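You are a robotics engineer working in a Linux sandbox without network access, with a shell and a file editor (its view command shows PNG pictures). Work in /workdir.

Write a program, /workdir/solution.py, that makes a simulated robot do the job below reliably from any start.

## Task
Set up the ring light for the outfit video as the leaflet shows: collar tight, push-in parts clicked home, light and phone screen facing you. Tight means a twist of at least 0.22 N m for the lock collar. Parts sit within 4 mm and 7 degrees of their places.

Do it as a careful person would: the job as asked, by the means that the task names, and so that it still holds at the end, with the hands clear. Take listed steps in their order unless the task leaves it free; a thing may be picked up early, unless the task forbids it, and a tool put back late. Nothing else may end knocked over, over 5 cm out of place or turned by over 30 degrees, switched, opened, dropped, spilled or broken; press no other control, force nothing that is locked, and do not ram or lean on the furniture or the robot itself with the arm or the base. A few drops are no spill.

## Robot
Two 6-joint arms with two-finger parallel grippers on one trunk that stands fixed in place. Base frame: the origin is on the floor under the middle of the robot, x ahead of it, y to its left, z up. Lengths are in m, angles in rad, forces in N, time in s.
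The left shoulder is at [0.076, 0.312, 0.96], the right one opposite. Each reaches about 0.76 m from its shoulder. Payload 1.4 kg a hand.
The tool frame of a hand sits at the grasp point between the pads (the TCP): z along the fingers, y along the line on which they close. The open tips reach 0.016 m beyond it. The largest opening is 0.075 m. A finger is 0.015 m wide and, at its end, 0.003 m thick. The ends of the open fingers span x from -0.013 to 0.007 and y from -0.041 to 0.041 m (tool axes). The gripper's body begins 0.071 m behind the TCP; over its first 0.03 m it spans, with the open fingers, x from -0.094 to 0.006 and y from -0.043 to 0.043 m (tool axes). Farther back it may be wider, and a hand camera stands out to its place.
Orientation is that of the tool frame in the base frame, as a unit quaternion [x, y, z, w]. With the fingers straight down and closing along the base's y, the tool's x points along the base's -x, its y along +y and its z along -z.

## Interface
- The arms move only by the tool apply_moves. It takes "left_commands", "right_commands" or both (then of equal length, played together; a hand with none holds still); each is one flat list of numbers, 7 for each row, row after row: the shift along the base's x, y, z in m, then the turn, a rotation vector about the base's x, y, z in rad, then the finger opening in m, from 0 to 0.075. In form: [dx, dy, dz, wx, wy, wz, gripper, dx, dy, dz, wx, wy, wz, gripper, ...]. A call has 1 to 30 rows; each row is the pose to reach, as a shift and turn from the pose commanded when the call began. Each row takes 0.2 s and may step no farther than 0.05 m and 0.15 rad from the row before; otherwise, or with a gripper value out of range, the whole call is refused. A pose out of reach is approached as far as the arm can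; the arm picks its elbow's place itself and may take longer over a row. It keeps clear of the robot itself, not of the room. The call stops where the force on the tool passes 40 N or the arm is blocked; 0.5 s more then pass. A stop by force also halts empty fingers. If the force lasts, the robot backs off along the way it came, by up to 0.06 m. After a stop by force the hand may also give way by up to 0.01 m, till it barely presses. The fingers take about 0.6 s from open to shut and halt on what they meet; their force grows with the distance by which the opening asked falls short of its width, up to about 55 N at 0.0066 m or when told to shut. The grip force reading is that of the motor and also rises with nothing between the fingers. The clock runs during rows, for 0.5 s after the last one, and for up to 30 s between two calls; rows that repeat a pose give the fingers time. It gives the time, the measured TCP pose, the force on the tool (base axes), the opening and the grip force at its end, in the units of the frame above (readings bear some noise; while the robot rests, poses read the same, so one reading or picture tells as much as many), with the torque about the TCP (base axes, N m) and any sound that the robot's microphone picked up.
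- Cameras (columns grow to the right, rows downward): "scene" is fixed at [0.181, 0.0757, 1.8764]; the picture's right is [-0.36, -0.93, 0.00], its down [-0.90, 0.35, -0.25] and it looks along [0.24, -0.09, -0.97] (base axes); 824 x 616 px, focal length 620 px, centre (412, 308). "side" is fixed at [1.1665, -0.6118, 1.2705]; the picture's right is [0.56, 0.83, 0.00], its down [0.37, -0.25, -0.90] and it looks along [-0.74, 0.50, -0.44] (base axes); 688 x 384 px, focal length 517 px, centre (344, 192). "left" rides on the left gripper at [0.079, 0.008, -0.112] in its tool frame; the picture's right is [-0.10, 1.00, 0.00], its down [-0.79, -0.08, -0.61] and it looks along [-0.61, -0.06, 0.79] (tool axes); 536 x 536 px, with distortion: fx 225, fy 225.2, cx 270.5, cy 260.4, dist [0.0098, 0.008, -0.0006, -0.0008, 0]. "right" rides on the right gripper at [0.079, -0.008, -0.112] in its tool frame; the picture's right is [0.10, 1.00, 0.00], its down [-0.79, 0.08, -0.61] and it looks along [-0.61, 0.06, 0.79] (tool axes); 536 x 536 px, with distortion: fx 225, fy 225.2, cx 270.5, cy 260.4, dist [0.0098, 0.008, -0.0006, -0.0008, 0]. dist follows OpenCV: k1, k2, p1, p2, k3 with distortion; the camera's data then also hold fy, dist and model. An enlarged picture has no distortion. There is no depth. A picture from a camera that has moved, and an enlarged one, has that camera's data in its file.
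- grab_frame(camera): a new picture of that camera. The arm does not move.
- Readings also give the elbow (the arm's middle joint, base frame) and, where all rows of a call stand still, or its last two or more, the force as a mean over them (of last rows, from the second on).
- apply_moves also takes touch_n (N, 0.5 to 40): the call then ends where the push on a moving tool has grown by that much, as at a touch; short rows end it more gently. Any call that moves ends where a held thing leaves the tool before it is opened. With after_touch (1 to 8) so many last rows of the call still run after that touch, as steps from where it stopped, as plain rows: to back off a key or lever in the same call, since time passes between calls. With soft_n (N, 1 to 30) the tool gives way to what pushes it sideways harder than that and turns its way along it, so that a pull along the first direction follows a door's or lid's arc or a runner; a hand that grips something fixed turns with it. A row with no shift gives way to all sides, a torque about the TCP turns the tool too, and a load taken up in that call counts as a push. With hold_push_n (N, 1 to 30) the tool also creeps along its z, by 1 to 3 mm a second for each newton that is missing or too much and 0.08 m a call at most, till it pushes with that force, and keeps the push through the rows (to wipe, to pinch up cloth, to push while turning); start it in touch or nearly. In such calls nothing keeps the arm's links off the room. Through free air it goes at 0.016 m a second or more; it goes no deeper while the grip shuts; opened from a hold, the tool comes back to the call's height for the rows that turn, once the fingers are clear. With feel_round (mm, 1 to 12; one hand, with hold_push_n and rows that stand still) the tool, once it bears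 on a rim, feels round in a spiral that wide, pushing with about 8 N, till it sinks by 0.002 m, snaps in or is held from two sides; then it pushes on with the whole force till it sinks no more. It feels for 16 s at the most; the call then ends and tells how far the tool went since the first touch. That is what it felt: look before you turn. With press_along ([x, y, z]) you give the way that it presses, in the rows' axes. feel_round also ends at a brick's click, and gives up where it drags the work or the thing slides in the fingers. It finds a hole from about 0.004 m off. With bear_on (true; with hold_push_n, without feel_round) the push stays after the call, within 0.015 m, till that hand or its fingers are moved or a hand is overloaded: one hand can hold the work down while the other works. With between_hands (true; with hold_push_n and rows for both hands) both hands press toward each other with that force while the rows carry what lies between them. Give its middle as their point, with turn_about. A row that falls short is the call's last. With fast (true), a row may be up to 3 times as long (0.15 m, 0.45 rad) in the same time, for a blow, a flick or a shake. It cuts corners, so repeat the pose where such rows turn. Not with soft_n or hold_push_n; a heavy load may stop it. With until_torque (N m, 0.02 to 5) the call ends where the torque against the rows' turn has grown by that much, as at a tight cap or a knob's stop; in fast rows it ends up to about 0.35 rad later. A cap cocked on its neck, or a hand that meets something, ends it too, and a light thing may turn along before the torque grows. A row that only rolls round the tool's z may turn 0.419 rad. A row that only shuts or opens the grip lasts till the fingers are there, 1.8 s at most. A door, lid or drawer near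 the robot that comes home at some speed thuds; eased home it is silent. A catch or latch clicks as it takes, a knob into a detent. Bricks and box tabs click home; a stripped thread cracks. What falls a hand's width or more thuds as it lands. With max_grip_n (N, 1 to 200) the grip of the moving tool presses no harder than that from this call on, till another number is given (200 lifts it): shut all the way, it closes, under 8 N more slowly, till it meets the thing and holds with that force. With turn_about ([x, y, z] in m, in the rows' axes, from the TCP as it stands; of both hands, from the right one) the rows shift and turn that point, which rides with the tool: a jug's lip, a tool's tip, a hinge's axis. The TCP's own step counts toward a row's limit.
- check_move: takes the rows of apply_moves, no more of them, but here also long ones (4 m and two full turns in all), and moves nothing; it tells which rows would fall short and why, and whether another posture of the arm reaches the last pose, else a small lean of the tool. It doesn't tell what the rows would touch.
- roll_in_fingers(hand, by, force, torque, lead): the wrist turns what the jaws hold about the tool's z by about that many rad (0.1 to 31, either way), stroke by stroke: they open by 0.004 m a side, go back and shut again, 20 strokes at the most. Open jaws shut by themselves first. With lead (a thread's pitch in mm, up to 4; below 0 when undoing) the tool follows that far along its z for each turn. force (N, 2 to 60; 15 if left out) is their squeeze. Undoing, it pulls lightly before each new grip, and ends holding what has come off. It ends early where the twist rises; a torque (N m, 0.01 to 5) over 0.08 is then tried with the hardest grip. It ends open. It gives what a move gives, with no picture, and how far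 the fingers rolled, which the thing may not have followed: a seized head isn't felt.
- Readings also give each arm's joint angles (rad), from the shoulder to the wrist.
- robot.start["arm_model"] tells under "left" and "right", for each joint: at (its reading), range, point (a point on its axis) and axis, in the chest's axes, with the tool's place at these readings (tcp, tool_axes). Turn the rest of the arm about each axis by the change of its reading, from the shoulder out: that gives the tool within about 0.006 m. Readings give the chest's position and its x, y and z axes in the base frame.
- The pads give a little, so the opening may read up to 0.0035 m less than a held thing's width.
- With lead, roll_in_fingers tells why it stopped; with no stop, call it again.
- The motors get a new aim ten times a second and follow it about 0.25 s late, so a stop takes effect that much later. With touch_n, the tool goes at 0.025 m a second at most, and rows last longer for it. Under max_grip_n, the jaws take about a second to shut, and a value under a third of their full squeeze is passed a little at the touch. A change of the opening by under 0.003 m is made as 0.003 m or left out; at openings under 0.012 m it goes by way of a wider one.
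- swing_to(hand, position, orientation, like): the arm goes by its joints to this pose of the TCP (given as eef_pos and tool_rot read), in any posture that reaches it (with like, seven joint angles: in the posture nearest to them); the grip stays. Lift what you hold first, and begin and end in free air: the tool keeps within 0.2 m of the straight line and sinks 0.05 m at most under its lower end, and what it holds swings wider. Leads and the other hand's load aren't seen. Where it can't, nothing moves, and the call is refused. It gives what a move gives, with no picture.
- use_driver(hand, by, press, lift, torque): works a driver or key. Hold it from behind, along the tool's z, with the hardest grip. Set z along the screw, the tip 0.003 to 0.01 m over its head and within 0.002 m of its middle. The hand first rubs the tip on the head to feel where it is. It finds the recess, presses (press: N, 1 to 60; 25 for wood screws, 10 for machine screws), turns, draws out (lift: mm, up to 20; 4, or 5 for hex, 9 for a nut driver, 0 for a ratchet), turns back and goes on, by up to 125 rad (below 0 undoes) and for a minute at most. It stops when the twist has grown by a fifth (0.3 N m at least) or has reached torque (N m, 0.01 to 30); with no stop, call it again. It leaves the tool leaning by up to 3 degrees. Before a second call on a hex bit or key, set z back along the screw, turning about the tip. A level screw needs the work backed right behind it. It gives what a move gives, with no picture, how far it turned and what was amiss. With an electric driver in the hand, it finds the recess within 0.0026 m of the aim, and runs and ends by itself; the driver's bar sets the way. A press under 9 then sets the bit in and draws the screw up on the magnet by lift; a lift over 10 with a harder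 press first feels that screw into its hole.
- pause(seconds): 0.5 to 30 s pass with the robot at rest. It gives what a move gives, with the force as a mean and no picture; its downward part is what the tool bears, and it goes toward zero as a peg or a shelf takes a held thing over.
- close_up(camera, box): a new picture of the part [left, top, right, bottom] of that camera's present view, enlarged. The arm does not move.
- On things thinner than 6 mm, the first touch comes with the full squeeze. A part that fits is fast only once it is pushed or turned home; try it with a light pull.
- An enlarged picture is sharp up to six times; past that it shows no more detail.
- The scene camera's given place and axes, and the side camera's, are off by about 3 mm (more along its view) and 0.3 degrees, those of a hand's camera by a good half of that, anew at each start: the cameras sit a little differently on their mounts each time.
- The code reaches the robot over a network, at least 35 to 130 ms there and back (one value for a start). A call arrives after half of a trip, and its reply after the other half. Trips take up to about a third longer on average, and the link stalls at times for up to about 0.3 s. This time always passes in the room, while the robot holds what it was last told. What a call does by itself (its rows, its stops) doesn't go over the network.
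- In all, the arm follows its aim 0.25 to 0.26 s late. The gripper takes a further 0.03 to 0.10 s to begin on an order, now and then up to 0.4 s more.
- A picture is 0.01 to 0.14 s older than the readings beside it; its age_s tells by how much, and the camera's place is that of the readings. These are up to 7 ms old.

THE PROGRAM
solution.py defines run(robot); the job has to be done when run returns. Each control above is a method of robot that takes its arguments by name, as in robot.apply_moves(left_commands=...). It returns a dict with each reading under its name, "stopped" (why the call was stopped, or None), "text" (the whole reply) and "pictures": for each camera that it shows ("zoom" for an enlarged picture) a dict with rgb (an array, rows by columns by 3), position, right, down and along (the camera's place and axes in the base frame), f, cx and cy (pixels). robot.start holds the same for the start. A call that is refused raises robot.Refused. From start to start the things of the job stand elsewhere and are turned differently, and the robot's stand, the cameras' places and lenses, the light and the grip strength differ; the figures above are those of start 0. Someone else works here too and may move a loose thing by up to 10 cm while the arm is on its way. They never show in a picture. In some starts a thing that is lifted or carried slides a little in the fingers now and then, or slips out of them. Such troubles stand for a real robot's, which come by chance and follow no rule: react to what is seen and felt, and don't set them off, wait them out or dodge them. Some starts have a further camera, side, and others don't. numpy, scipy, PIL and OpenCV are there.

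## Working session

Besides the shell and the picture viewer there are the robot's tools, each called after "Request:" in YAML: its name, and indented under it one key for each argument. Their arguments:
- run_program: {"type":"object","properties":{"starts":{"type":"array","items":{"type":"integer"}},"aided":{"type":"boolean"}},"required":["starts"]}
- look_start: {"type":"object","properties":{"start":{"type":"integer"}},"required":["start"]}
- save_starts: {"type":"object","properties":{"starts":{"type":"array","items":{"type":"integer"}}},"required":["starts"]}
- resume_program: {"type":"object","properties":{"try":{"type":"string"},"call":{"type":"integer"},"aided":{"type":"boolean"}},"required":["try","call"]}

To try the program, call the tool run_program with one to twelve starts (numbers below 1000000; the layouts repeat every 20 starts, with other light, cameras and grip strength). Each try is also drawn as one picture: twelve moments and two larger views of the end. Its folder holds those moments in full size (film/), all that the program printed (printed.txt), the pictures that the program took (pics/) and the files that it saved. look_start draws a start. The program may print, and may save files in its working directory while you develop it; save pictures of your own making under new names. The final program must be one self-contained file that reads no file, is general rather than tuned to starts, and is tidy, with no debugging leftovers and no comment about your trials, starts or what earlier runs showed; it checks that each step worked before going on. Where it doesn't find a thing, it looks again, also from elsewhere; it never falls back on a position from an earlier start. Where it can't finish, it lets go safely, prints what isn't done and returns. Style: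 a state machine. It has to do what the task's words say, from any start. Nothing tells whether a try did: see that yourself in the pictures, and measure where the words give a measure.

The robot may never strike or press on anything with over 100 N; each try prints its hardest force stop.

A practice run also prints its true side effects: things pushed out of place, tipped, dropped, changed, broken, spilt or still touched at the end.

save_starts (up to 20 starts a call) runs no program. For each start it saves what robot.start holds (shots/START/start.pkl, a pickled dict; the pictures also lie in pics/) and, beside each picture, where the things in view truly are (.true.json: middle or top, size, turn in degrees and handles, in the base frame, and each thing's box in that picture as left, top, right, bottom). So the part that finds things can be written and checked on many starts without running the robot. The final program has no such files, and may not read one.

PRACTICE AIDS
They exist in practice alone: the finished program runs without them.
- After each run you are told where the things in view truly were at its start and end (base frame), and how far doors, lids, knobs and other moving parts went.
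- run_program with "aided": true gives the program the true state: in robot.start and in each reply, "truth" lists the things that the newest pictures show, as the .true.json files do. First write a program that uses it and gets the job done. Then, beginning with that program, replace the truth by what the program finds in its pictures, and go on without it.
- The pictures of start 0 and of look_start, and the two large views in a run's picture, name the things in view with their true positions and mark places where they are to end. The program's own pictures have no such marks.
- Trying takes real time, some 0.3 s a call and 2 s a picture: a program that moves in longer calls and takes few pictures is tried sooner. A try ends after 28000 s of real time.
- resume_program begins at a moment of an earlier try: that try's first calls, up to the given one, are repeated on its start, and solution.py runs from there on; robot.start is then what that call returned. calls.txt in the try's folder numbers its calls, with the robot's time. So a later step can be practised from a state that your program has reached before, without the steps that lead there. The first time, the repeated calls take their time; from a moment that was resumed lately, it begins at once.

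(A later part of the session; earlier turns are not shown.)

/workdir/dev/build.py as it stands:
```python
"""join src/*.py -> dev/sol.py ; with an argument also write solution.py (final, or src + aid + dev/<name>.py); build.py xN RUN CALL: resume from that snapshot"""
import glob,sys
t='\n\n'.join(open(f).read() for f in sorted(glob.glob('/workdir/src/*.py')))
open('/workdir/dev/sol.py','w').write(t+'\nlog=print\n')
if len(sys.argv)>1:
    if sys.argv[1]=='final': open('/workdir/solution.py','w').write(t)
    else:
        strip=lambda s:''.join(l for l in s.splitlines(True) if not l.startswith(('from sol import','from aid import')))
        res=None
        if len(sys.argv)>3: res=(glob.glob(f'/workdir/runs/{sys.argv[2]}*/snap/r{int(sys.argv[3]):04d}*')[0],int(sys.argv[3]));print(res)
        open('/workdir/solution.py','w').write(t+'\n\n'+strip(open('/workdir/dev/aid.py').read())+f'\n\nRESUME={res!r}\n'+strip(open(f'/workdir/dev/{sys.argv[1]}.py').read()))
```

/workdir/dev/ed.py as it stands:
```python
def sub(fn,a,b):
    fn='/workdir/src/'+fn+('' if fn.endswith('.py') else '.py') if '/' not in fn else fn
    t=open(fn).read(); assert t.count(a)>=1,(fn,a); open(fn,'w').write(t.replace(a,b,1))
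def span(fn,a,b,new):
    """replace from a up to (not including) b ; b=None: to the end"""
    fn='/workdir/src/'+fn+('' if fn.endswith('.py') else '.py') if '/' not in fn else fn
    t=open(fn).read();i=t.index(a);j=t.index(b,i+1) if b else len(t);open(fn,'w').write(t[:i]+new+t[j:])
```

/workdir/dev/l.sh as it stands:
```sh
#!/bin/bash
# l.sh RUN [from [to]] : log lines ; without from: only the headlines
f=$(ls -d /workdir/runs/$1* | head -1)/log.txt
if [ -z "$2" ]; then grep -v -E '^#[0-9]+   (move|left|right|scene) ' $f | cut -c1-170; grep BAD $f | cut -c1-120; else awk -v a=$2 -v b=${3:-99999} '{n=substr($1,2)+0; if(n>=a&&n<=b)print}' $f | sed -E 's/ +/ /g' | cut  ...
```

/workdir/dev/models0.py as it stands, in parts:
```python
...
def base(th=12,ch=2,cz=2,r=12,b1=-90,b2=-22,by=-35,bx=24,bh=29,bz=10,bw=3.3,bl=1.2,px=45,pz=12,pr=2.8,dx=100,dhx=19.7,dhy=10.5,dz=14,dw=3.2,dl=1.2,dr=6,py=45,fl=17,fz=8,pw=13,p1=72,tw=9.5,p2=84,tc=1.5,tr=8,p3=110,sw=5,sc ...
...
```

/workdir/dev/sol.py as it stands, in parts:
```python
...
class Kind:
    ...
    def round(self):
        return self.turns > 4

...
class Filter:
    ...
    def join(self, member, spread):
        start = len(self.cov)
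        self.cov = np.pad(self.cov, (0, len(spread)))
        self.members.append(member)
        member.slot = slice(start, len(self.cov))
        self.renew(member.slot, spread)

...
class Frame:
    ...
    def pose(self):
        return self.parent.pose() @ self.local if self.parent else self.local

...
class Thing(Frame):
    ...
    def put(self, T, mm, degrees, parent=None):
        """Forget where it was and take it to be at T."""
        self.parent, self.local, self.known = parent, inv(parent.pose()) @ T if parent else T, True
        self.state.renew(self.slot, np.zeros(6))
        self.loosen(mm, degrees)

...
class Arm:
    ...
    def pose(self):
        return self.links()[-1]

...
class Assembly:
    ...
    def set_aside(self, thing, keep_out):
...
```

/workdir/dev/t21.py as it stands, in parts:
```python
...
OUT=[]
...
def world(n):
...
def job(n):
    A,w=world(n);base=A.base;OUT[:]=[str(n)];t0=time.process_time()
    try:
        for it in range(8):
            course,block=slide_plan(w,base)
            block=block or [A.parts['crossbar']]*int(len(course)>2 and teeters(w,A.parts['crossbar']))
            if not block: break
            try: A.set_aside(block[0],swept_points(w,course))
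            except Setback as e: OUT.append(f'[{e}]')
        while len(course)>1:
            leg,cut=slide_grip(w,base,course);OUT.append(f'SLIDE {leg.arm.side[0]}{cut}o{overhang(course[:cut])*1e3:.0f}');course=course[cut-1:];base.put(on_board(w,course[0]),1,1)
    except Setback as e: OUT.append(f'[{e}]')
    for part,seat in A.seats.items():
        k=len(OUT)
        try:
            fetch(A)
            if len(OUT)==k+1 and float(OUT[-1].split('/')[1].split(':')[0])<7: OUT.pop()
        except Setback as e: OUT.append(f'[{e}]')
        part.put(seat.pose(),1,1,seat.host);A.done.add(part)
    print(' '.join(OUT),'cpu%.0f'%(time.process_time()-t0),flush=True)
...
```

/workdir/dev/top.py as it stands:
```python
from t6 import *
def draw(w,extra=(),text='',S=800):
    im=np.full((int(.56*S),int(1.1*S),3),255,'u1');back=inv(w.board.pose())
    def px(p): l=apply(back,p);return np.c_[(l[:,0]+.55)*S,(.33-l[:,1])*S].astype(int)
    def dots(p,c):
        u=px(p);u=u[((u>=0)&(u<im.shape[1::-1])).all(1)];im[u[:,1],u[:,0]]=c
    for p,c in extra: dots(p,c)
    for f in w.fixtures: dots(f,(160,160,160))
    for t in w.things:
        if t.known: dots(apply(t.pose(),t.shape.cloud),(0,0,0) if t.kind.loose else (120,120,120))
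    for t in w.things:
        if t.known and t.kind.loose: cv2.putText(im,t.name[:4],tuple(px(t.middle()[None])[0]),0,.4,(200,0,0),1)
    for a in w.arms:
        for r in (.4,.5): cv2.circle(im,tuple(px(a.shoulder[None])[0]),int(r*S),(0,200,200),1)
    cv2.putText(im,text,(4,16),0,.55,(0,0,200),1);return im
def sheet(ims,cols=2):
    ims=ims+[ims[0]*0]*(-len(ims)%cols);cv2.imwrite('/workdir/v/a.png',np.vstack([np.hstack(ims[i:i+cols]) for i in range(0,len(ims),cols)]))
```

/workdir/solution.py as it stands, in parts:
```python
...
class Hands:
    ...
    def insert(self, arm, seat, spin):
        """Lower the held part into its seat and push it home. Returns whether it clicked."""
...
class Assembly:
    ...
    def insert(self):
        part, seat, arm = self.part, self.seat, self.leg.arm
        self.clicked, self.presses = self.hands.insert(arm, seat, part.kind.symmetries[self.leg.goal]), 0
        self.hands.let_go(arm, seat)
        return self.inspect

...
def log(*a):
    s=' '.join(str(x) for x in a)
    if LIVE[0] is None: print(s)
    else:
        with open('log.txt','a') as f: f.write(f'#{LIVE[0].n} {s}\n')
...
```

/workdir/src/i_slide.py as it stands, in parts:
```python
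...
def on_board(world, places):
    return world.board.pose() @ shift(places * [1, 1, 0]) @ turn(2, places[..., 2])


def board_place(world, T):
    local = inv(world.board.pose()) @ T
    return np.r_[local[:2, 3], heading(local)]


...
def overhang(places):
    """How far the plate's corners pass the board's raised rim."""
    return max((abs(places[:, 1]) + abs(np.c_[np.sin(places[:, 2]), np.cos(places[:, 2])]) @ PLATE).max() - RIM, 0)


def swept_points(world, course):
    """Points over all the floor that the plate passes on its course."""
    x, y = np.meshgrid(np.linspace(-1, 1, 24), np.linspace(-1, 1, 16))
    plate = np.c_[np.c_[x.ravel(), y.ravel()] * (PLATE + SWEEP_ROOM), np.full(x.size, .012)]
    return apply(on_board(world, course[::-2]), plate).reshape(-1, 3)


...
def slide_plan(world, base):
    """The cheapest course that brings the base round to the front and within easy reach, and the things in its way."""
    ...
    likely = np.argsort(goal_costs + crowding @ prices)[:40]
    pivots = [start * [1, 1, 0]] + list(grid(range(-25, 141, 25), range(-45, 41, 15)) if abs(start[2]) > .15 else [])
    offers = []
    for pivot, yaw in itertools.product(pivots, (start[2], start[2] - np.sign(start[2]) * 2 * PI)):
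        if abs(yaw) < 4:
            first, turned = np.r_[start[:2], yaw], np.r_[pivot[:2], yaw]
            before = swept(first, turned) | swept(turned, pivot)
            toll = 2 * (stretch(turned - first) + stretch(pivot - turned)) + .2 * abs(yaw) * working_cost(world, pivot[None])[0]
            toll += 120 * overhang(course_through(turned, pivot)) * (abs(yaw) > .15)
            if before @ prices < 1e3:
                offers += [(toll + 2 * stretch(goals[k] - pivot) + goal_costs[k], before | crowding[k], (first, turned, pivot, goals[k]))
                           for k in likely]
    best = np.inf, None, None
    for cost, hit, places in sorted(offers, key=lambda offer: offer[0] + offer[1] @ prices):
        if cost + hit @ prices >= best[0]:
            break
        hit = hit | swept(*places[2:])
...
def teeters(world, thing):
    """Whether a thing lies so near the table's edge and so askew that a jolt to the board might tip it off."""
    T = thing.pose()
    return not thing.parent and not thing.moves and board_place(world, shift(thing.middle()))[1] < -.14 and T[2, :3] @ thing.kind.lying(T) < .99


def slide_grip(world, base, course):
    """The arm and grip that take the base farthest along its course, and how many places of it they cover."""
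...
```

```bash
cd /workdir/dev; sed -i 's/toll += 120 \* overhang/toll += 300 * overhang/' ../src/i_slide.py; python build.py; cat > /tmp/s.py <<'EOF'
from t21 import *
for n in map(int,sys.argv[1:]):
    A,w=world(n);base=A.base;OUT[:]=[str(n),str((board_place(w,base.pose())*[1e3,1e3,57.3]).round())]
    try:
        for it in range(8):
            course,block=slide_plan(w,base)
            block=block or [A.parts['crossbar']]*int(len(course)>2 and teeters(w,A.parts['crossbar']))
            if not block: break
            try: A.set_aside(block[0],swept_points(w,course))
            except Setback as e: OUT.append(f'[{e}]')
        k=np.flatnonzero(abs(np.diff(course[:,2]))>.01);OUT.append('pivot %s goal %s'%((course[k[0],:2]*1e3).round() if len(k) else '',(course[-1,:2]*1e3).round()))
        while len(course)>1:
            leg,cut=slide_grip(w,base,course);OUT.append(f'SLIDE {leg.arm.side[0]}{cut}o{overhang(course[:cut])*1e3:.0f}');course=course[cut-1:];base.put(on_board(w,course[0]),1,1)
    except Setback as e: OUT.append(f'[{e}]')
    print(' '.join(OUT),flush=True)
EOF
(./py /tmp/s.py 21 22 23 27 29 31 > /tmp/a.txt 2>&1 &  ./py /tmp/s.py 32 33 34 36 37 39 > /tmp/b.txt 2>&1; wait); cat /tmp/a.txt /tmp/b.txt | cut -c1-420
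```

```text
21 [ 60. -29. -99.] cros 3/6:l20>0 v pivot [0. 0.] goal [ 25. -63.] SLIDE r31o14
22 [-14.  59. 177.] batt 1/2:r5>5 v cros 1/4:l11>0 v pivot [50.  0.] goal [ 85. -78.] SLIDE r32o0 SLIDE r17o0
23 [  57.  -36. -101.] cros 2/5:l7>0 v pivot [0. 0.] goal [ 25. -78.] SLIDE r32o23
27 [ -6. -34. 115.] cros 1/3:l13>0 v pivot [25.  0.] goal [ 10. -78.] SLIDE l25o29 SLIDE r9o0
29 [-68.  54.  91.] batt 0/1:r0>0 v coll 2/5:r20>20 v pivot [50.  0.] goal [100. -78.] SLIDE l36o29
31 [59. 12. 72.] pivot [25.  0.] goal [ 40. -78.] SLIDE r24o3
32 [ 38. -29.  88.] seco 0/1:r0>0 v knob 1/2:r2>2 v pivot [25.  0.] goal [ 55. -78.] SLIDE r27o6
33 [61. 37. 97.] coll 1/3:r2>2 v pivot [25.  0.] goal [ 55. -78.] SLIDE l31o20
34 [71. 14. 84.] cros 1/3:l0>0 v pivot [50.  0.] goal [ 85. -78.] SLIDE r27o0
36 [-31.  50. -84.] batt 0/2:r5>5 v pivot [25.  0.] goal [ 55. -78.] SLIDE l30o32
37 [-11. -59. -88.] batt 0/1:r0>0 v pivot [25.  0.] goal [ 55. -78.] SLIDE l30o37
39 [-10.   9.  98.] wind 1/2:r21>20 v pivot [0. 0.] goal [130. -78.] SLIDE r34o0
```

```bash
cd /workdir/dev; sed -i 's/toll += 300 \* overhang/toll += 200 * overhang/' ../src/i_slide.py; cat > /tmp/e.py <<'EOF'
from ed import *
sub('/workdir/dev/build.py',"open('/workdir/solution.py','w').write(t)\n","open('/workdir/solution.py','w').write(''.join(l for l in t.splitlines(True) if not l.lstrip().startswith('log(')))\n")
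EOF
./py /tmp/e.py; python build.py final; grep -n 'log(' ../solution.py | grep -v np.log; python -c "import sys;sys.path.insert(0,'/workdir');import solution"; python build.py x9; echo "99 4" > stop.txt
```

```text
(no output)
```

Request:
run_program:
  starts: [42,47,48,51,52,53,54,55]
  aided: true

```text
start 42: the program ran to its end; ended at 1608 s after 1099 calls; force stops 3, the hardest at 40 N; side effects: none; picture: runs/039_start42/film.png
truly, at the start (base frame, m): light stand base middle [0.568, -0.028, 0.793], turned 84.0 degrees; shutter remote middle [0.518, -0.27, 0.755], turned 30.0 degrees; crossbar middle [0.363, 0.024, 0.745], turned 75.0 degrees; phone middle [0.515, 0.307, 0.8], turned -93.0 degrees; battery pack middle [0.416, -0.253, 0.742], turned -175.0 degrees; battery pack middle [0.402, -0.356, 0.742], turned 80.0 degrees; dimmer knob middle [0.326, -0.347, 0.734], turned -30.0 degrees; lock collar middle [0.509, -0.483, 0.736], turned 127.0 degrees; ring light middle [0.633, 0.256, 0.82], turned -93.0 degrees; phone cradle middle [0.509, 0.177, 0.768], turned -93.0 degrees; microphone middle [0.697, -0.26, 0.731], turned 29.0 degrees; microphone windshield middle [0.53, -0.343, 0.747], turned -74.0 degrees; beige felt board middle [0.517, -0.039, 0.731], turned -93.0 degrees
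truly, at the end (base frame, m): light stand base middle [0.437, -0.077, 0.793], turned -95.0 degrees; shutter remote middle [0.391, -0.171, 0.771], turned -96.0 degrees; crossbar middle [0.481, -0.082, 0.817], turned -96.0 degrees; phone middle [0.495, 0.052, 0.905], turned -95.0 degrees; battery pack middle [0.403, -0.05, 0.759], turned -95.0 degrees; battery pack middle [0.41, 0.018, 0.759], turned -95.0 degrees; dimmer knob middle [0.397, -0.115, 0.755], turned 107.0 degrees; lock collar middle [0.481, -0.081, 0.824], turned -169.0 degrees; ring light middle [0.482, -0.081, 0.932], turned -95.0 degrees; phone cradle middle [0.495, 0.052, 0.855], turned -95.0 degrees; microphone middle [0.467, -0.216, 0.855], turned 60.0 degrees; microphone windshield middle [0.467, -0.216, 0.885], turned 129.0 degrees; floral shorts middle [0.459, 0.519, 0.754], its own corners (two of the hem, then the upper outer ends) [[0.449, 0.473, 0.721], [0.578, 0.482, 0.721], [0.578, 0.586, 0.725], [0.429, 0.612, 0.722]], the middle of its top edge [0.535, 0.539, 0.721], 18% lying open
SETBACK #162 the base is not in the fingers
SETBACK #422 the battery is not where it was
SETBACK #888 the microphone is not in the fingers
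The stand is set up.

start 47: the program ran to its end; ended at 1784 s after 1174 calls; force stops 0; side effects: none; picture: runs/039_start47/film.png
truly, at the start (base frame, m): light stand base middle [0.514, 0.008, 0.793], turned 25.0 degrees; shutter remote middle [0.742, -0.155, 0.747], turned -178.0 degrees; crossbar middle [0.38, 0.299, 0.744], turned -79.0 degrees; phone middle [0.525, 0.349, 0.8], turned -90.0 degrees; battery pack middle [0.471, -0.198, 0.742], turned -168.0 degrees; battery pack middle [0.472, -0.399, 0.742], turned 60.0 degrees; dimmer knob middle [0.388, -0.17, 0.738], turned -94.0 degrees; lock collar middle [0.598, -0.309, 0.737], turned 177.0 degrees; ring light middle [0.645, 0.305, 0.82], turned -90.0 degrees; phone cradle middle [0.526, 0.219, 0.768], turned -90.0 degrees; microphone middle [0.505, -0.452, 0.735], turned 12.0 degrees; microphone windshield middle [0.659, -0.264, 0.747], turned -97.0 degrees; beige felt board middle [0.546, 0.005, 0.731], turned -90.0 degrees
truly, at the end (base frame, m): light stand base middle [0.479, -0.006, 0.793], turned -90.0 degrees; shutter remote middle [0.443, -0.105, 0.771], turned -90.0 degrees; crossbar middle [0.524, -0.006, 0.817], turned -91.0 degrees; phone middle [0.526, 0.13, 0.905], turned -91.0 degrees; battery pack middle [0.443, 0.086, 0.758], turned -89.0 degrees; battery pack middle [0.443, 0.018, 0.759], turned 90.0 degrees; dimmer knob middle [0.443, -0.048, 0.755], turned 5.0 degrees; lock collar middle [0.524, -0.006, 0.824], turned -128.0 degrees; ring light middle [0.524, -0.006, 0.932], turned -90.0 degrees; phone cradle middle [0.526, 0.129, 0.855], turned -91.0 degrees; microphone middle [0.521, -0.141, 0.855], turned 29.0 degrees; microphone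 windshield middle [0.521, -0.141, 0.885], turned 119.0 degrees
The stand is set up.

start 48: the program ran to its end; ended at 1237 s after 780 calls; force stops 0; side effects: none; picture: runs/039_start48/film.png
truly, at the start (base frame, m): light stand base middle [0.54, 0.004, 0.793], turned -91.0 degrees; shutter remote middle [0.653, -0.258, 0.755], turned 67.0 degrees; crossbar middle [0.371, 0.308, 0.75], turned -92.0 degrees; phone middle [0.488, 0.35, 0.8], turned -91.0 degrees; battery pack middle [0.518, -0.183, 0.742], turned 42.0 degrees; battery pack middle [0.447, -0.488, 0.733], turned -25.0 degrees; dimmer knob middle [0.312, -0.152, 0.729], turned 129.0 degrees; lock collar middle [0.383, -0.363, 0.737], turned 33.0 degrees; ring light middle [0.608, 0.303, 0.82], turned -91.0 degrees; phone cradle middle [0.486, 0.22, 0.768], turned -91.0 degrees; microphone middle [0.642, -0.214, 0.74], turned 0.0 degrees; microphone windshield middle [0.595, -0.374, 0.747], turned -137.0 degrees; beige felt board middle [0.5, 0.005, 0.731], turned -91.0 degrees
truly, at the end (base frame, m): light stand base middle [0.427, -0.09, 0.793], turned -90.0 degrees; shutter remote middle [0.391, -0.188, 0.771], turned -89.0 degrees; crossbar middle [0.471, -0.089, 0.817], turned -90.0 degrees; phone middle [0.47, 0.047, 0.905], turned -90.0 degrees; battery pack middle [0.39, -0.066, 0.759], turned 91.0 degrees; battery pack middle [0.39, 0.002, 0.761], turned 91.0 degrees; dimmer knob middle [0.391, -0.132, 0.755], turned 155.0 degrees; lock collar middle [0.472, -0.089, 0.824], turned 70.0 degrees; ring light middle [0.472, -0.089, 0.932], turned -89.0 degrees; phone cradle middle [0.471, 0.046, 0.855], turned -90.0 degrees; microphone middle [0.471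, -0.224, 0.855], turned -140.0 degrees; microphone windshield middle [0.471, -0.224, 0.885], turned -106.0 degrees
SETBACK #137 the fingers missed the battery
SETBACK #166 the fingers missed the battery
SETBACK #337 the base is not where it was
The stand is set up, but the battery did not click.

start 51: the program ran to its end; ended at 1207 s after 795 calls; force stops 0; side effects: none; picture: runs/039_start51/film.png
truly, at the start (base frame, m): light stand base middle [0.506, -0.062, 0.793], turned -18.0 degrees; shutter remote middle [0.438, -0.209, 0.755], turned 170.0 degrees; crossbar middle [0.322, 0.283, 0.733], turned 89.0 degrees; phone middle [0.485, 0.345, 0.8], turned -90.0 degrees; battery pack middle [0.686, -0.267, 0.739], turned 113.0 degrees; battery pack middle [0.513, -0.308, 0.742], turned -178.0 degrees; dimmer knob middle [0.653, -0.204, 0.738], turned -158.0 degrees; lock collar middle [0.549, -0.394, 0.737], turned -122.0 degrees; ring light middle [0.605, 0.3, 0.82], turned -90.0 degrees; phone cradle middle [0.486, 0.215, 0.768], turned -90.0 degrees; microphone middle [0.316, -0.258, 0.731], turned 111.0 degrees; microphone windshield middle [0.456, -0.52, 0.738], turned 66.0 degrees; beige felt board middle [0.505, 0.0, 0.731], turned -90.0 degrees; floral shorts middle [0.459, 0.569, 0.754], its own corners (two of the hem, then the upper outer ends) [[0.449, 0.523, 0.721], [0.578, 0.532, 0.721], [0.578, 0.636, 0.725], [0.429, 0.662, 0.722]], the middle of its top edge [0.535, 0.589, 0.721], 18% lying open
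truly, at the end (base frame, m): light stand base middle [0.424, -0.04, 0.793], turned -92.0 degrees; shutter remote middle [0.385, -0.137, 0.771], turned -92.0 degrees; crossbar middle [0.469, -0.041, 0.817], turned -92.0 degrees; phone middle [0.473, 0.095, 0.905], turned -92.0 degrees; battery pack middle [0.389, -0.014, 0.759], turned 88.0 degrees; battery pack middle [0.392, 0.053, 0.759], turned -92.0 degrees; dimmer knob middle [0.387, -0.081, 0.755], turned -169.0 degrees; lock collar middle [0.469, -0.042, 0.824], turned -69.0 degrees; ring light middle [0.47, -0.042, 0.932], turned -93.0 degrees; phone cradle middle [0.474, 0.094, 0.855], turned -92.0 degrees; microphone middle [0.464, -0.176, 0.855], turned -164.0 degrees; microphone windshield middle [0.464, -0.176, 0.885], turned -117.0 degrees; floral shorts middle [0.459, 0.569, 0.754], its own corners (two of the hem, then the upper outer ends) [[0.449, 0.523, 0.721], [0.578, 0.532, 0.721], [0.578, 0.636, 0.725], [0.429, 0.662, 0.722]], the middle of its top edge [0.535, 0.589, 0.721], 18% lying open
SETBACK #153 the battery is not in the fingers
SETBACK #432 the collar is not where it was
The stand is set up.

start 52: the program ran to its end; ended at 1153 s after 769 calls; force stops 0; side effects: none; picture: runs/039_start52/film.png
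truly, at the start (base frame, m): light stand base middle [0.49, -0.114, 0.793], turned -1.0 degrees; shutter remote middle [0.674, -0.446, 0.755], turned -144.0 degrees; crossbar middle [0.392, 0.186, 0.75], turned -89.0 degrees; phone middle [0.493, 0.262, 0.8], turned -89.0 degrees; battery pack middle [0.528, -0.334, 0.742], turned 176.0 degrees; battery pack middle [0.423, -0.251, 0.742], turned -145.0 degrees; dimmer knob middle [0.521, -0.25, 0.738], turned 119.0 degrees; lock collar middle [0.563, -0.424, 0.737], turned -44.0 degrees; ring light middle [0.614, 0.219, 0.82], turned -89.0 degrees; phone cradle middle [0.495, 0.132, 0.768], turned -89.0 degrees; microphone middle [0.336, -0.422, 0.731], turned -175.0 degrees; microphone windshield middle [0.528, -0.552, 0.738], turned -166.0 degrees; beige felt board middle [0.517, -0.082, 0.731], turned -89.0 degrees; floral shorts middle [0.459, 0.469, 0.754], its own corners (two of the hem, then the upper outer ends) [[0.449, 0.423, 0.721], [0.578, 0.432, 0.721], [0.578, 0.536, 0.725], [0.429, 0.562, 0.722]], the middle of its top edge [0.535, 0.489, 0.721], 18% lying open
truly, at the end (base frame, m): light stand base middle [0.447, -0.118, 0.793], turned -90.0 degrees; shutter remote middle [0.411, -0.216, 0.771], turned -90.0 degrees; crossbar middle [0.491, -0.118, 0.817], turned -91.0 degrees; phone middle [0.492, 0.017, 0.905], turned -91.0 degrees; battery pack middle [0.41, -0.026, 0.759], turned -90.0 degrees; battery pack middle [0.411, -0.094, 0.758], turned -89.0 degrees; dimmer knob middle [0.411, -0.16, 0.755], turned 135.0 degrees; lock collar middle [0.492, -0.117, 0.824], turned 22.0 degrees; ring light middle [0.492, -0.117, 0.932], turned -90.0 degrees; phone cradle middle [0.493, 0.017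, 0.855], turned -91.0 degrees; microphone middle [0.49, -0.253, 0.855], turned 162.0 degrees; microphone windshield middle [0.49, -0.253, 0.885], turned 52.0 degrees; floral shorts middle [0.459, 0.469, 0.754], its own corners (two of the hem, then the upper outer ends) [[0.449, 0.423, 0.721], [0.578, 0.432, 0.721], [0.578, 0.536, 0.725], [0.429, 0.562, 0.722]], the middle of its top edge [0.535, 0.489, 0.721], 18% lying open
The stand is set up.

start 53: the program ran to its end; ended at 1031 s after 669 calls; force stops 1, the hardest at 40 N; side effects: none; picture: runs/039_start53/film.png
truly, at the start (base frame, m): light stand base middle [0.503, -0.053, 0.793], turned 10.0 degrees; shutter remote middle [0.438, -0.408, 0.755], turned 7.0 degrees; crossbar middle [0.327, 0.274, 0.75], turned -87.0 degrees; phone middle [0.426, 0.353, 0.8], turned -87.0 degrees; battery pack middle [0.504, -0.221, 0.742], turned 174.0 degrees; battery pack middle [0.35, -0.342, 0.742], turned -152.0 degrees; dimmer knob middle [0.571, -0.219, 0.738], turned 30.0 degrees; lock collar middle [0.314, -0.13, 0.737], turned 129.0 degrees; ring light middle [0.548, 0.314, 0.82], turned -87.0 degrees; phone cradle middle [0.432, 0.223, 0.768], turned -87.0 degrees; microphone middle [0.494, -0.331, 0.74], turned 57.0 degrees; microphone windshield middle [0.633, -0.313, 0.746], turned 83.0 degrees; beige felt board middle [0.461, 0.009, 0.731], turned -87.0 degrees; floral shorts middle [0.409, 0.569, 0.754], its own corners (two of the hem, then the upper outer ends) [[0.399, 0.523, 0.721], [0.528, 0.532, 0.721], [0.528, 0.636, 0.725], [0.379, 0.662, 0.722]], the middle of its top edge [0.485, 0.589, 0.721], 18% lying open
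truly, at the end (base frame, m): light stand base middle [0.39, -0.055, 0.793], turned -88.0 degrees; shutter remote middle [0.358, -0.154, 0.771], turned -87.0 degrees; crossbar middle [0.434, -0.052, 0.817], turned -88.0 degrees; phone middle [0.429, 0.084, 0.905], turned -87.0 degrees; battery pack middle [0.35, 0.035, 0.759], turned -87.0 degrees; battery pack middle [0.353, -0.032, 0.759], turned -88.0 degrees; dimmer knob middle [0.356, -0.098, 0.755], turned 69.0 degrees; lock collar middle [0.435, -0.053, 0.824], turned -118.0 degrees; ring light middle [0.435, -0.053, 0.932], turned -88.0 degrees; phone cradle middle [0.43, 0.083, 0.855], turned -87.0 degrees; microphone middle [0.44, -0.187, 0.855], turned -70.0 degrees; microphone windshield middle [0.44, -0.187, 0.885], turned 140.0 degrees; floral shorts middle [0.409, 0.569, 0.754], its own corners (two of the hem, then the upper outer ends) [[0.399, 0.523, 0.721], [0.528, 0.532, 0.721], [0.528, 0.636, 0.725], [0.379, 0.662, 0.722]], the middle of its top edge [0.485, 0.589, 0.721], 18% lying open
SETBACK #36 the collar is not where it was
The stand is set up.

start 54: the program ran to its end; ended at 1187 s after 744 calls; force stops 0; side effects: none; picture: runs/039_start54/film.png
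truly, at the start (base frame, m): light stand base middle [0.515, -0.02, 0.793], turned -8.0 degrees; shutter remote middle [0.419, -0.206, 0.755], turned 54.0 degrees; crossbar middle [0.415, 0.296, 0.75], turned -83.0 degrees; phone middle [0.507, 0.393, 0.8], turned -92.0 degrees; battery pack middle [0.376, -0.298, 0.742], turned -49.0 degrees; battery pack middle [0.625, -0.151, 0.742], turned 90.0 degrees; dimmer knob middle [0.415, -0.368, 0.738], turned 65.0 degrees; lock collar middle [0.56, -0.341, 0.737], turned 6.0 degrees; ring light middle [0.625, 0.344, 0.82], turned -92.0 degrees; phone cradle middle [0.503, 0.263, 0.768], turned -92.0 degrees; microphone middle [0.563, -0.495, 0.731], turned 121.0 degrees; microphone windshield middle [0.538, -0.275, 0.747], turned -124.0 degrees; floral shorts middle [0.459, 0.619, 0.754], its own corners (two of the hem, then the upper outer ends) [[0.449, 0.573, 0.721], [0.578, 0.582, 0.721], [0.577, 0.686, 0.725], [0.429, 0.712, 0.722]], the middle of its top edge [0.535, 0.639, 0.721], 18% lying open; beige felt board middle [0.515, 0.048, 0.731], turned -92.0 degrees
truly, at the end (base frame, m): light stand base middle [0.444, -0.038, 0.793], turned -92.0 degrees; shutter remote middle [0.405, -0.135, 0.771], turned -92.0 degrees; crossbar middle [0.489, -0.038, 0.817], turned -92.0 degrees; phone middle [0.492, 0.098, 0.905], turned -90.0 degrees; battery pack middle [0.411, 0.055, 0.759], turned 89.0 degrees; battery pack middle [0.409, -0.013, 0.759], turned -91.0 degrees; dimmer knob middle [0.407, -0.079, 0.755], turned 119.0 degrees; lock collar middle [0.489, -0.039, 0.824], turned 63.0 degrees; ring light middle [0.49, -0.039, 0.932], turned -91.0 degrees; phone cradle middle [0.493, 0.097, 0.855],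 turned -90.0 degrees; microphone middle [0.485, -0.173, 0.855], turned 12.0 degrees; microphone windshield middle [0.485, -0.173, 0.885], turned -94.0 degrees
The stand is set up.

start 55: the program ran to its end; ended at 1124 s after 678 calls; force stops 0; side effects: none; picture: runs/039_start55/film.png
truly, at the start (base frame, m): light stand base middle [0.496, -0.064, 0.793], turned -89.0 degrees; shutter remote middle [0.606, -0.432, 0.755], turned 43.0 degrees; crossbar middle [0.337, 0.028, 0.747], turned 82.0 degrees; phone middle [0.428, 0.28, 0.8], turned -89.0 degrees; battery pack middle [0.612, -0.272, 0.742], turned 149.0 degrees; battery pack middle [0.427, -0.492, 0.742], turned -91.0 degrees; dimmer knob middle [0.448, -0.319, 0.738], turned 74.0 degrees; lock collar middle [0.277, -0.252, 0.732], turned 154.0 degrees; ring light middle [0.549, 0.237, 0.82], turned -89.0 degrees; phone cradle middle [0.431, 0.15, 0.768], turned -89.0 degrees; microphone middle [0.34, -0.363, 0.74], turned -2.0 degrees; microphone windshield middle [0.404, -0.382, 0.747], turned 68.0 degrees; beige felt board middle [0.456, -0.065, 0.731], turned -89.0 degrees
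truly, at the end (base frame, m): light stand base middle [0.457, -0.095, 0.793], turned -88.0 degrees; shutter remote middle [0.423, -0.194, 0.771], turned -88.0 degrees; crossbar middle [0.501, -0.094, 0.817], turned -89.0 degrees; phone middle [0.498, 0.041, 0.905], turned -88.0 degrees; battery pack middle [0.418, -0.004, 0.759], turned -88.0 degrees; battery pack middle [0.42, -0.072, 0.759], turned 92.0 degrees; dimmer knob middle [0.422, -0.138, 0.755], turned 124.0 degrees; lock collar middle [0.502, -0.094, 0.824], turned 55.0 degrees; ring light middle [0.502, -0.094, 0.932], turned -88.0 degrees; phone cradle middle [0.499, 0.04, 0.855], turned -88.0 degrees; microphone middle [0.504, -0.229, 0.855], turned -164.0 degrees; microphone windshield middle [0.504, -0.229, 0.885], turned 163.0 degrees; floral shorts middle [0.409, 0.519, 0.754], its own corners (two of the hem, then the upper outer ends) [[0.399, 0.473, 0.721], [0.528, 0.482, 0.721], [0.528, 0.586, 0.725], [0.379, 0.612, 0.722]], the middle of its top edge [0.485, 0.539, 0.721], 18% lying open
The stand is set up.
```

```bash
cd /workdir/dev; for r in 42 47 48 51 52 53 54 55; do echo == $r; ./l.sh 039_start$r 2>/dev/null | grep -E 'SETBACK|END|stopped|thud|crack|PRESSED' | sed 's/(the readings.*//; s/; the commanded.*//' | cut -c1-130 ; ./l.sh 039_start$r | grep SEATED | awk '{printf "%s:%s ", $3, ($4=="battery"||$4=="light")?$6:$5}'; echo; done
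```

```text
== 42
#94 SAYS ['stopped in row 5 (right hand): the force on the tool passed its limit at 40 N 
#127 SAYS ['stopped in row 10 (right hand): the force on the tool passed its limit at 40 N 
#162 SETBACK the base is not in the fingers in ['place_base', 'slide', 'drag', 'check_hold']
#190 SAYS ['stopped in row 4 (right hand): the force on the tool passed its limit at 40 N 
#353 SAYS ['stopped in row 6 (left hand): the arm was blocked
#422 SETBACK the battery is not where it was in ['fetch', 'take', 'grip']
#817 SAYS ['stopped in row 16 (right hand): the torque grew by the amount asked
#870 PRESSED True
#886 SAYS ['stopped in row 6 (right hand): the held thing left the tool
#887 SAYS ['stopped (right hand): the held thing left the tool
#888 SETBACK the microphone is not in the fingers in ['fetch', 'relay', 'take', 'check_hold']
#1047 PRESSED True
#1099 END wall 2414
battery:True second:True remote:False knob:True crossbar:False collar:False cradle:False cradle:True microphone:True windshield:True ring:False ring:True phone:False 
== 47
#666 SAYS ['stopped in row 4 (right hand): the torque grew by the amount asked
#684 COLLAR -1.1785174009098927 stopped in row 4 (right hand): the torque grew by the amount asked
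#689 SAYS ['stopped in row 3 (right hand): the torque grew by the amount asked
#707 COLLAR -1.0778783981345992 stopped in row 3 (right hand): the torque grew by the amount asked
#712 SAYS ['stopped in row 2 (right hand): the torque grew by the amount asked
#730 COLLAR -1.1203784288404544 stopped in row 2 (right hand): the torque grew by the amount asked
#735 SAYS ['stopped in row 2 (right hand): the torque grew by the amount asked
#753 COLLAR -1.212728715713915 stopped in row 2 (right hand): the torque grew by the amount asked
#758 SAYS ['stopped in row 3 (right hand): the torque grew by the amount asked
#776 COLLAR -1.3361424172816938 stopped in row 3 (right hand): the torque grew by the amount asked
#780 SAYS ['stopped in row 3 (right hand): the torque grew by the amount asked
#798 COLLAR -1.1813538098994492 stopped in row 3 (right hand): the torque grew by the amount asked
#802 SAYS ['stopped in row 3 (right hand): the torque grew by the amount asked
#820 COLLAR -1.2639883866097241 stopped in row 3 (right hand): the torque grew by the amount asked
#825 SAYS ['stopped in row 4 (right hand): the torque grew by the amount asked
#843 COLLAR -1.233503900512689 stopped in row 4 (right hand): the torque grew by the amount asked
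#846 SAYS ['stopped in row 2 (right hand): the torque grew by the amount asked
#864 COLLAR -1.1433378406735666 stopped in row 2 (right hand): the torque grew by the amount asked
#867 SAYS ['stopped in row 2 (right hand): the torque grew by the amount asked
#885 COLLAR -1.0827855013666037 stopped in row 2 (right hand): the torque grew by the amount asked
#889 SAYS ['stopped in row 2 (right hand): the torque grew by the amount asked
#907 COLLAR -1.1531575397329825 stopped in row 2 (right hand): the torque grew by the amount asked
#911 SAYS ['stopped in row 2 (right hand): the torque grew by the amount asked
#929 COLLAR -1.1553104396812426 stopped in row 2 (right hand): the torque grew by the amount asked
#934 SAYS ['stopped in row 3 (right hand): the torque grew by the amount asked
#1036 PRESSED True
#1132 PRESSED True
#1174 END wall 2751
battery:True second:True remote:False knob:True crossbar:False collar:False cradle:True microphone:False microphone:True windshield:True ring:False ring:True phone:False 
== 48
#137 SETBACK the fingers missed the battery in ['press', 'press', 'grip']
#166 SETBACK the fingers missed the battery in ['press', 'press', 'grip']
#337 SETBACK the base is not where it was in ['insert', 'insert', 'line_up', 'check_hold']
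#509 SAYS ['stopped in row 16 (right hand): the torque grew by the amount asked
#624 PRESSED True
#727 PRESSED True
#780 END wall 1777
battery:False battery:False battery:False second:True remote:False knob:True crossbar:False collar:False cradle:True microphone:False microphone:True windshield:True ring:False ring:True phone:False 
== 51
#148 SAYS ['stopped in row 6 (right hand): the held thing left the tool
#153 SETBACK the battery is not in the fingers in ['insert', 'insert', 'line_up', 'check_hold']
#220 PRESSED True
#291 PRESSED True
#376 PRESSED True
#432 SETBACK the collar is not where it was in ['fetch', 'take', 'grip']
#578 SAYS ['stopped in row 22 (right hand): the torque grew by the amount asked
#740 PRESSED True
#795 END wall 1726
battery:False battery:True second:False second:True remote:False knob:False knob:True crossbar:False collar:False cradle:True microphone:True windshield:True ring:False ring:True phone:False 
== 52
#528 SAYS ['stopped in row 7 (right hand): the torque grew by the amount asked
#635 PRESSED True
#769 END wall 1705
battery:True second:True remote:False knob:True crossbar:False collar:False cradle:True microphone:False microphone:True windshield:True ring:True phone:False 
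== 53
#36 SETBACK the collar is not where it was in ['place_base', 'set_aside', 'examine']
#87 SAYS ['stopped in row 7 (left hand): the force on the tool passed its limit at 40 N 
#480 SAYS ['stopped in row 10 (right hand): the torque grew by the amount asked
#669 END wall 1516
battery:True second:True remote:False knob:True crossbar:False collar:False cradle:True microphone:True windshield:True ring:True phone:False 
== 54
#220 PRESSED True
#498 SAYS ['stopped in row 9 (right hand): the torque grew by the amount asked
#597 PRESSED True
#699 PRESSED True
#744 END wall 1681
battery:False battery:True second:True remote:False knob:True crossbar:False collar:False cradle:True microphone:False microphone:True windshield:True ring:False ring:True phone:False 
== 55
#113 PRESSED True
#405 SAYS ['stopped in row 13 (right hand): the torque grew by the amount asked
#460 PRESSED True
#495 SAYS ['stopped in row 5 (right hand): the arm was blocked
#514 PRESSED True
#566 PRESSED True
#624 PRESSED True
#678 END wall 1562
battery:False battery:True second:True remote:False knob:True crossbar:False collar:False cradle:False cradle:True microphone:False microphone:True windshield:False windshield:True ring:False ring:True phone:False 
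```

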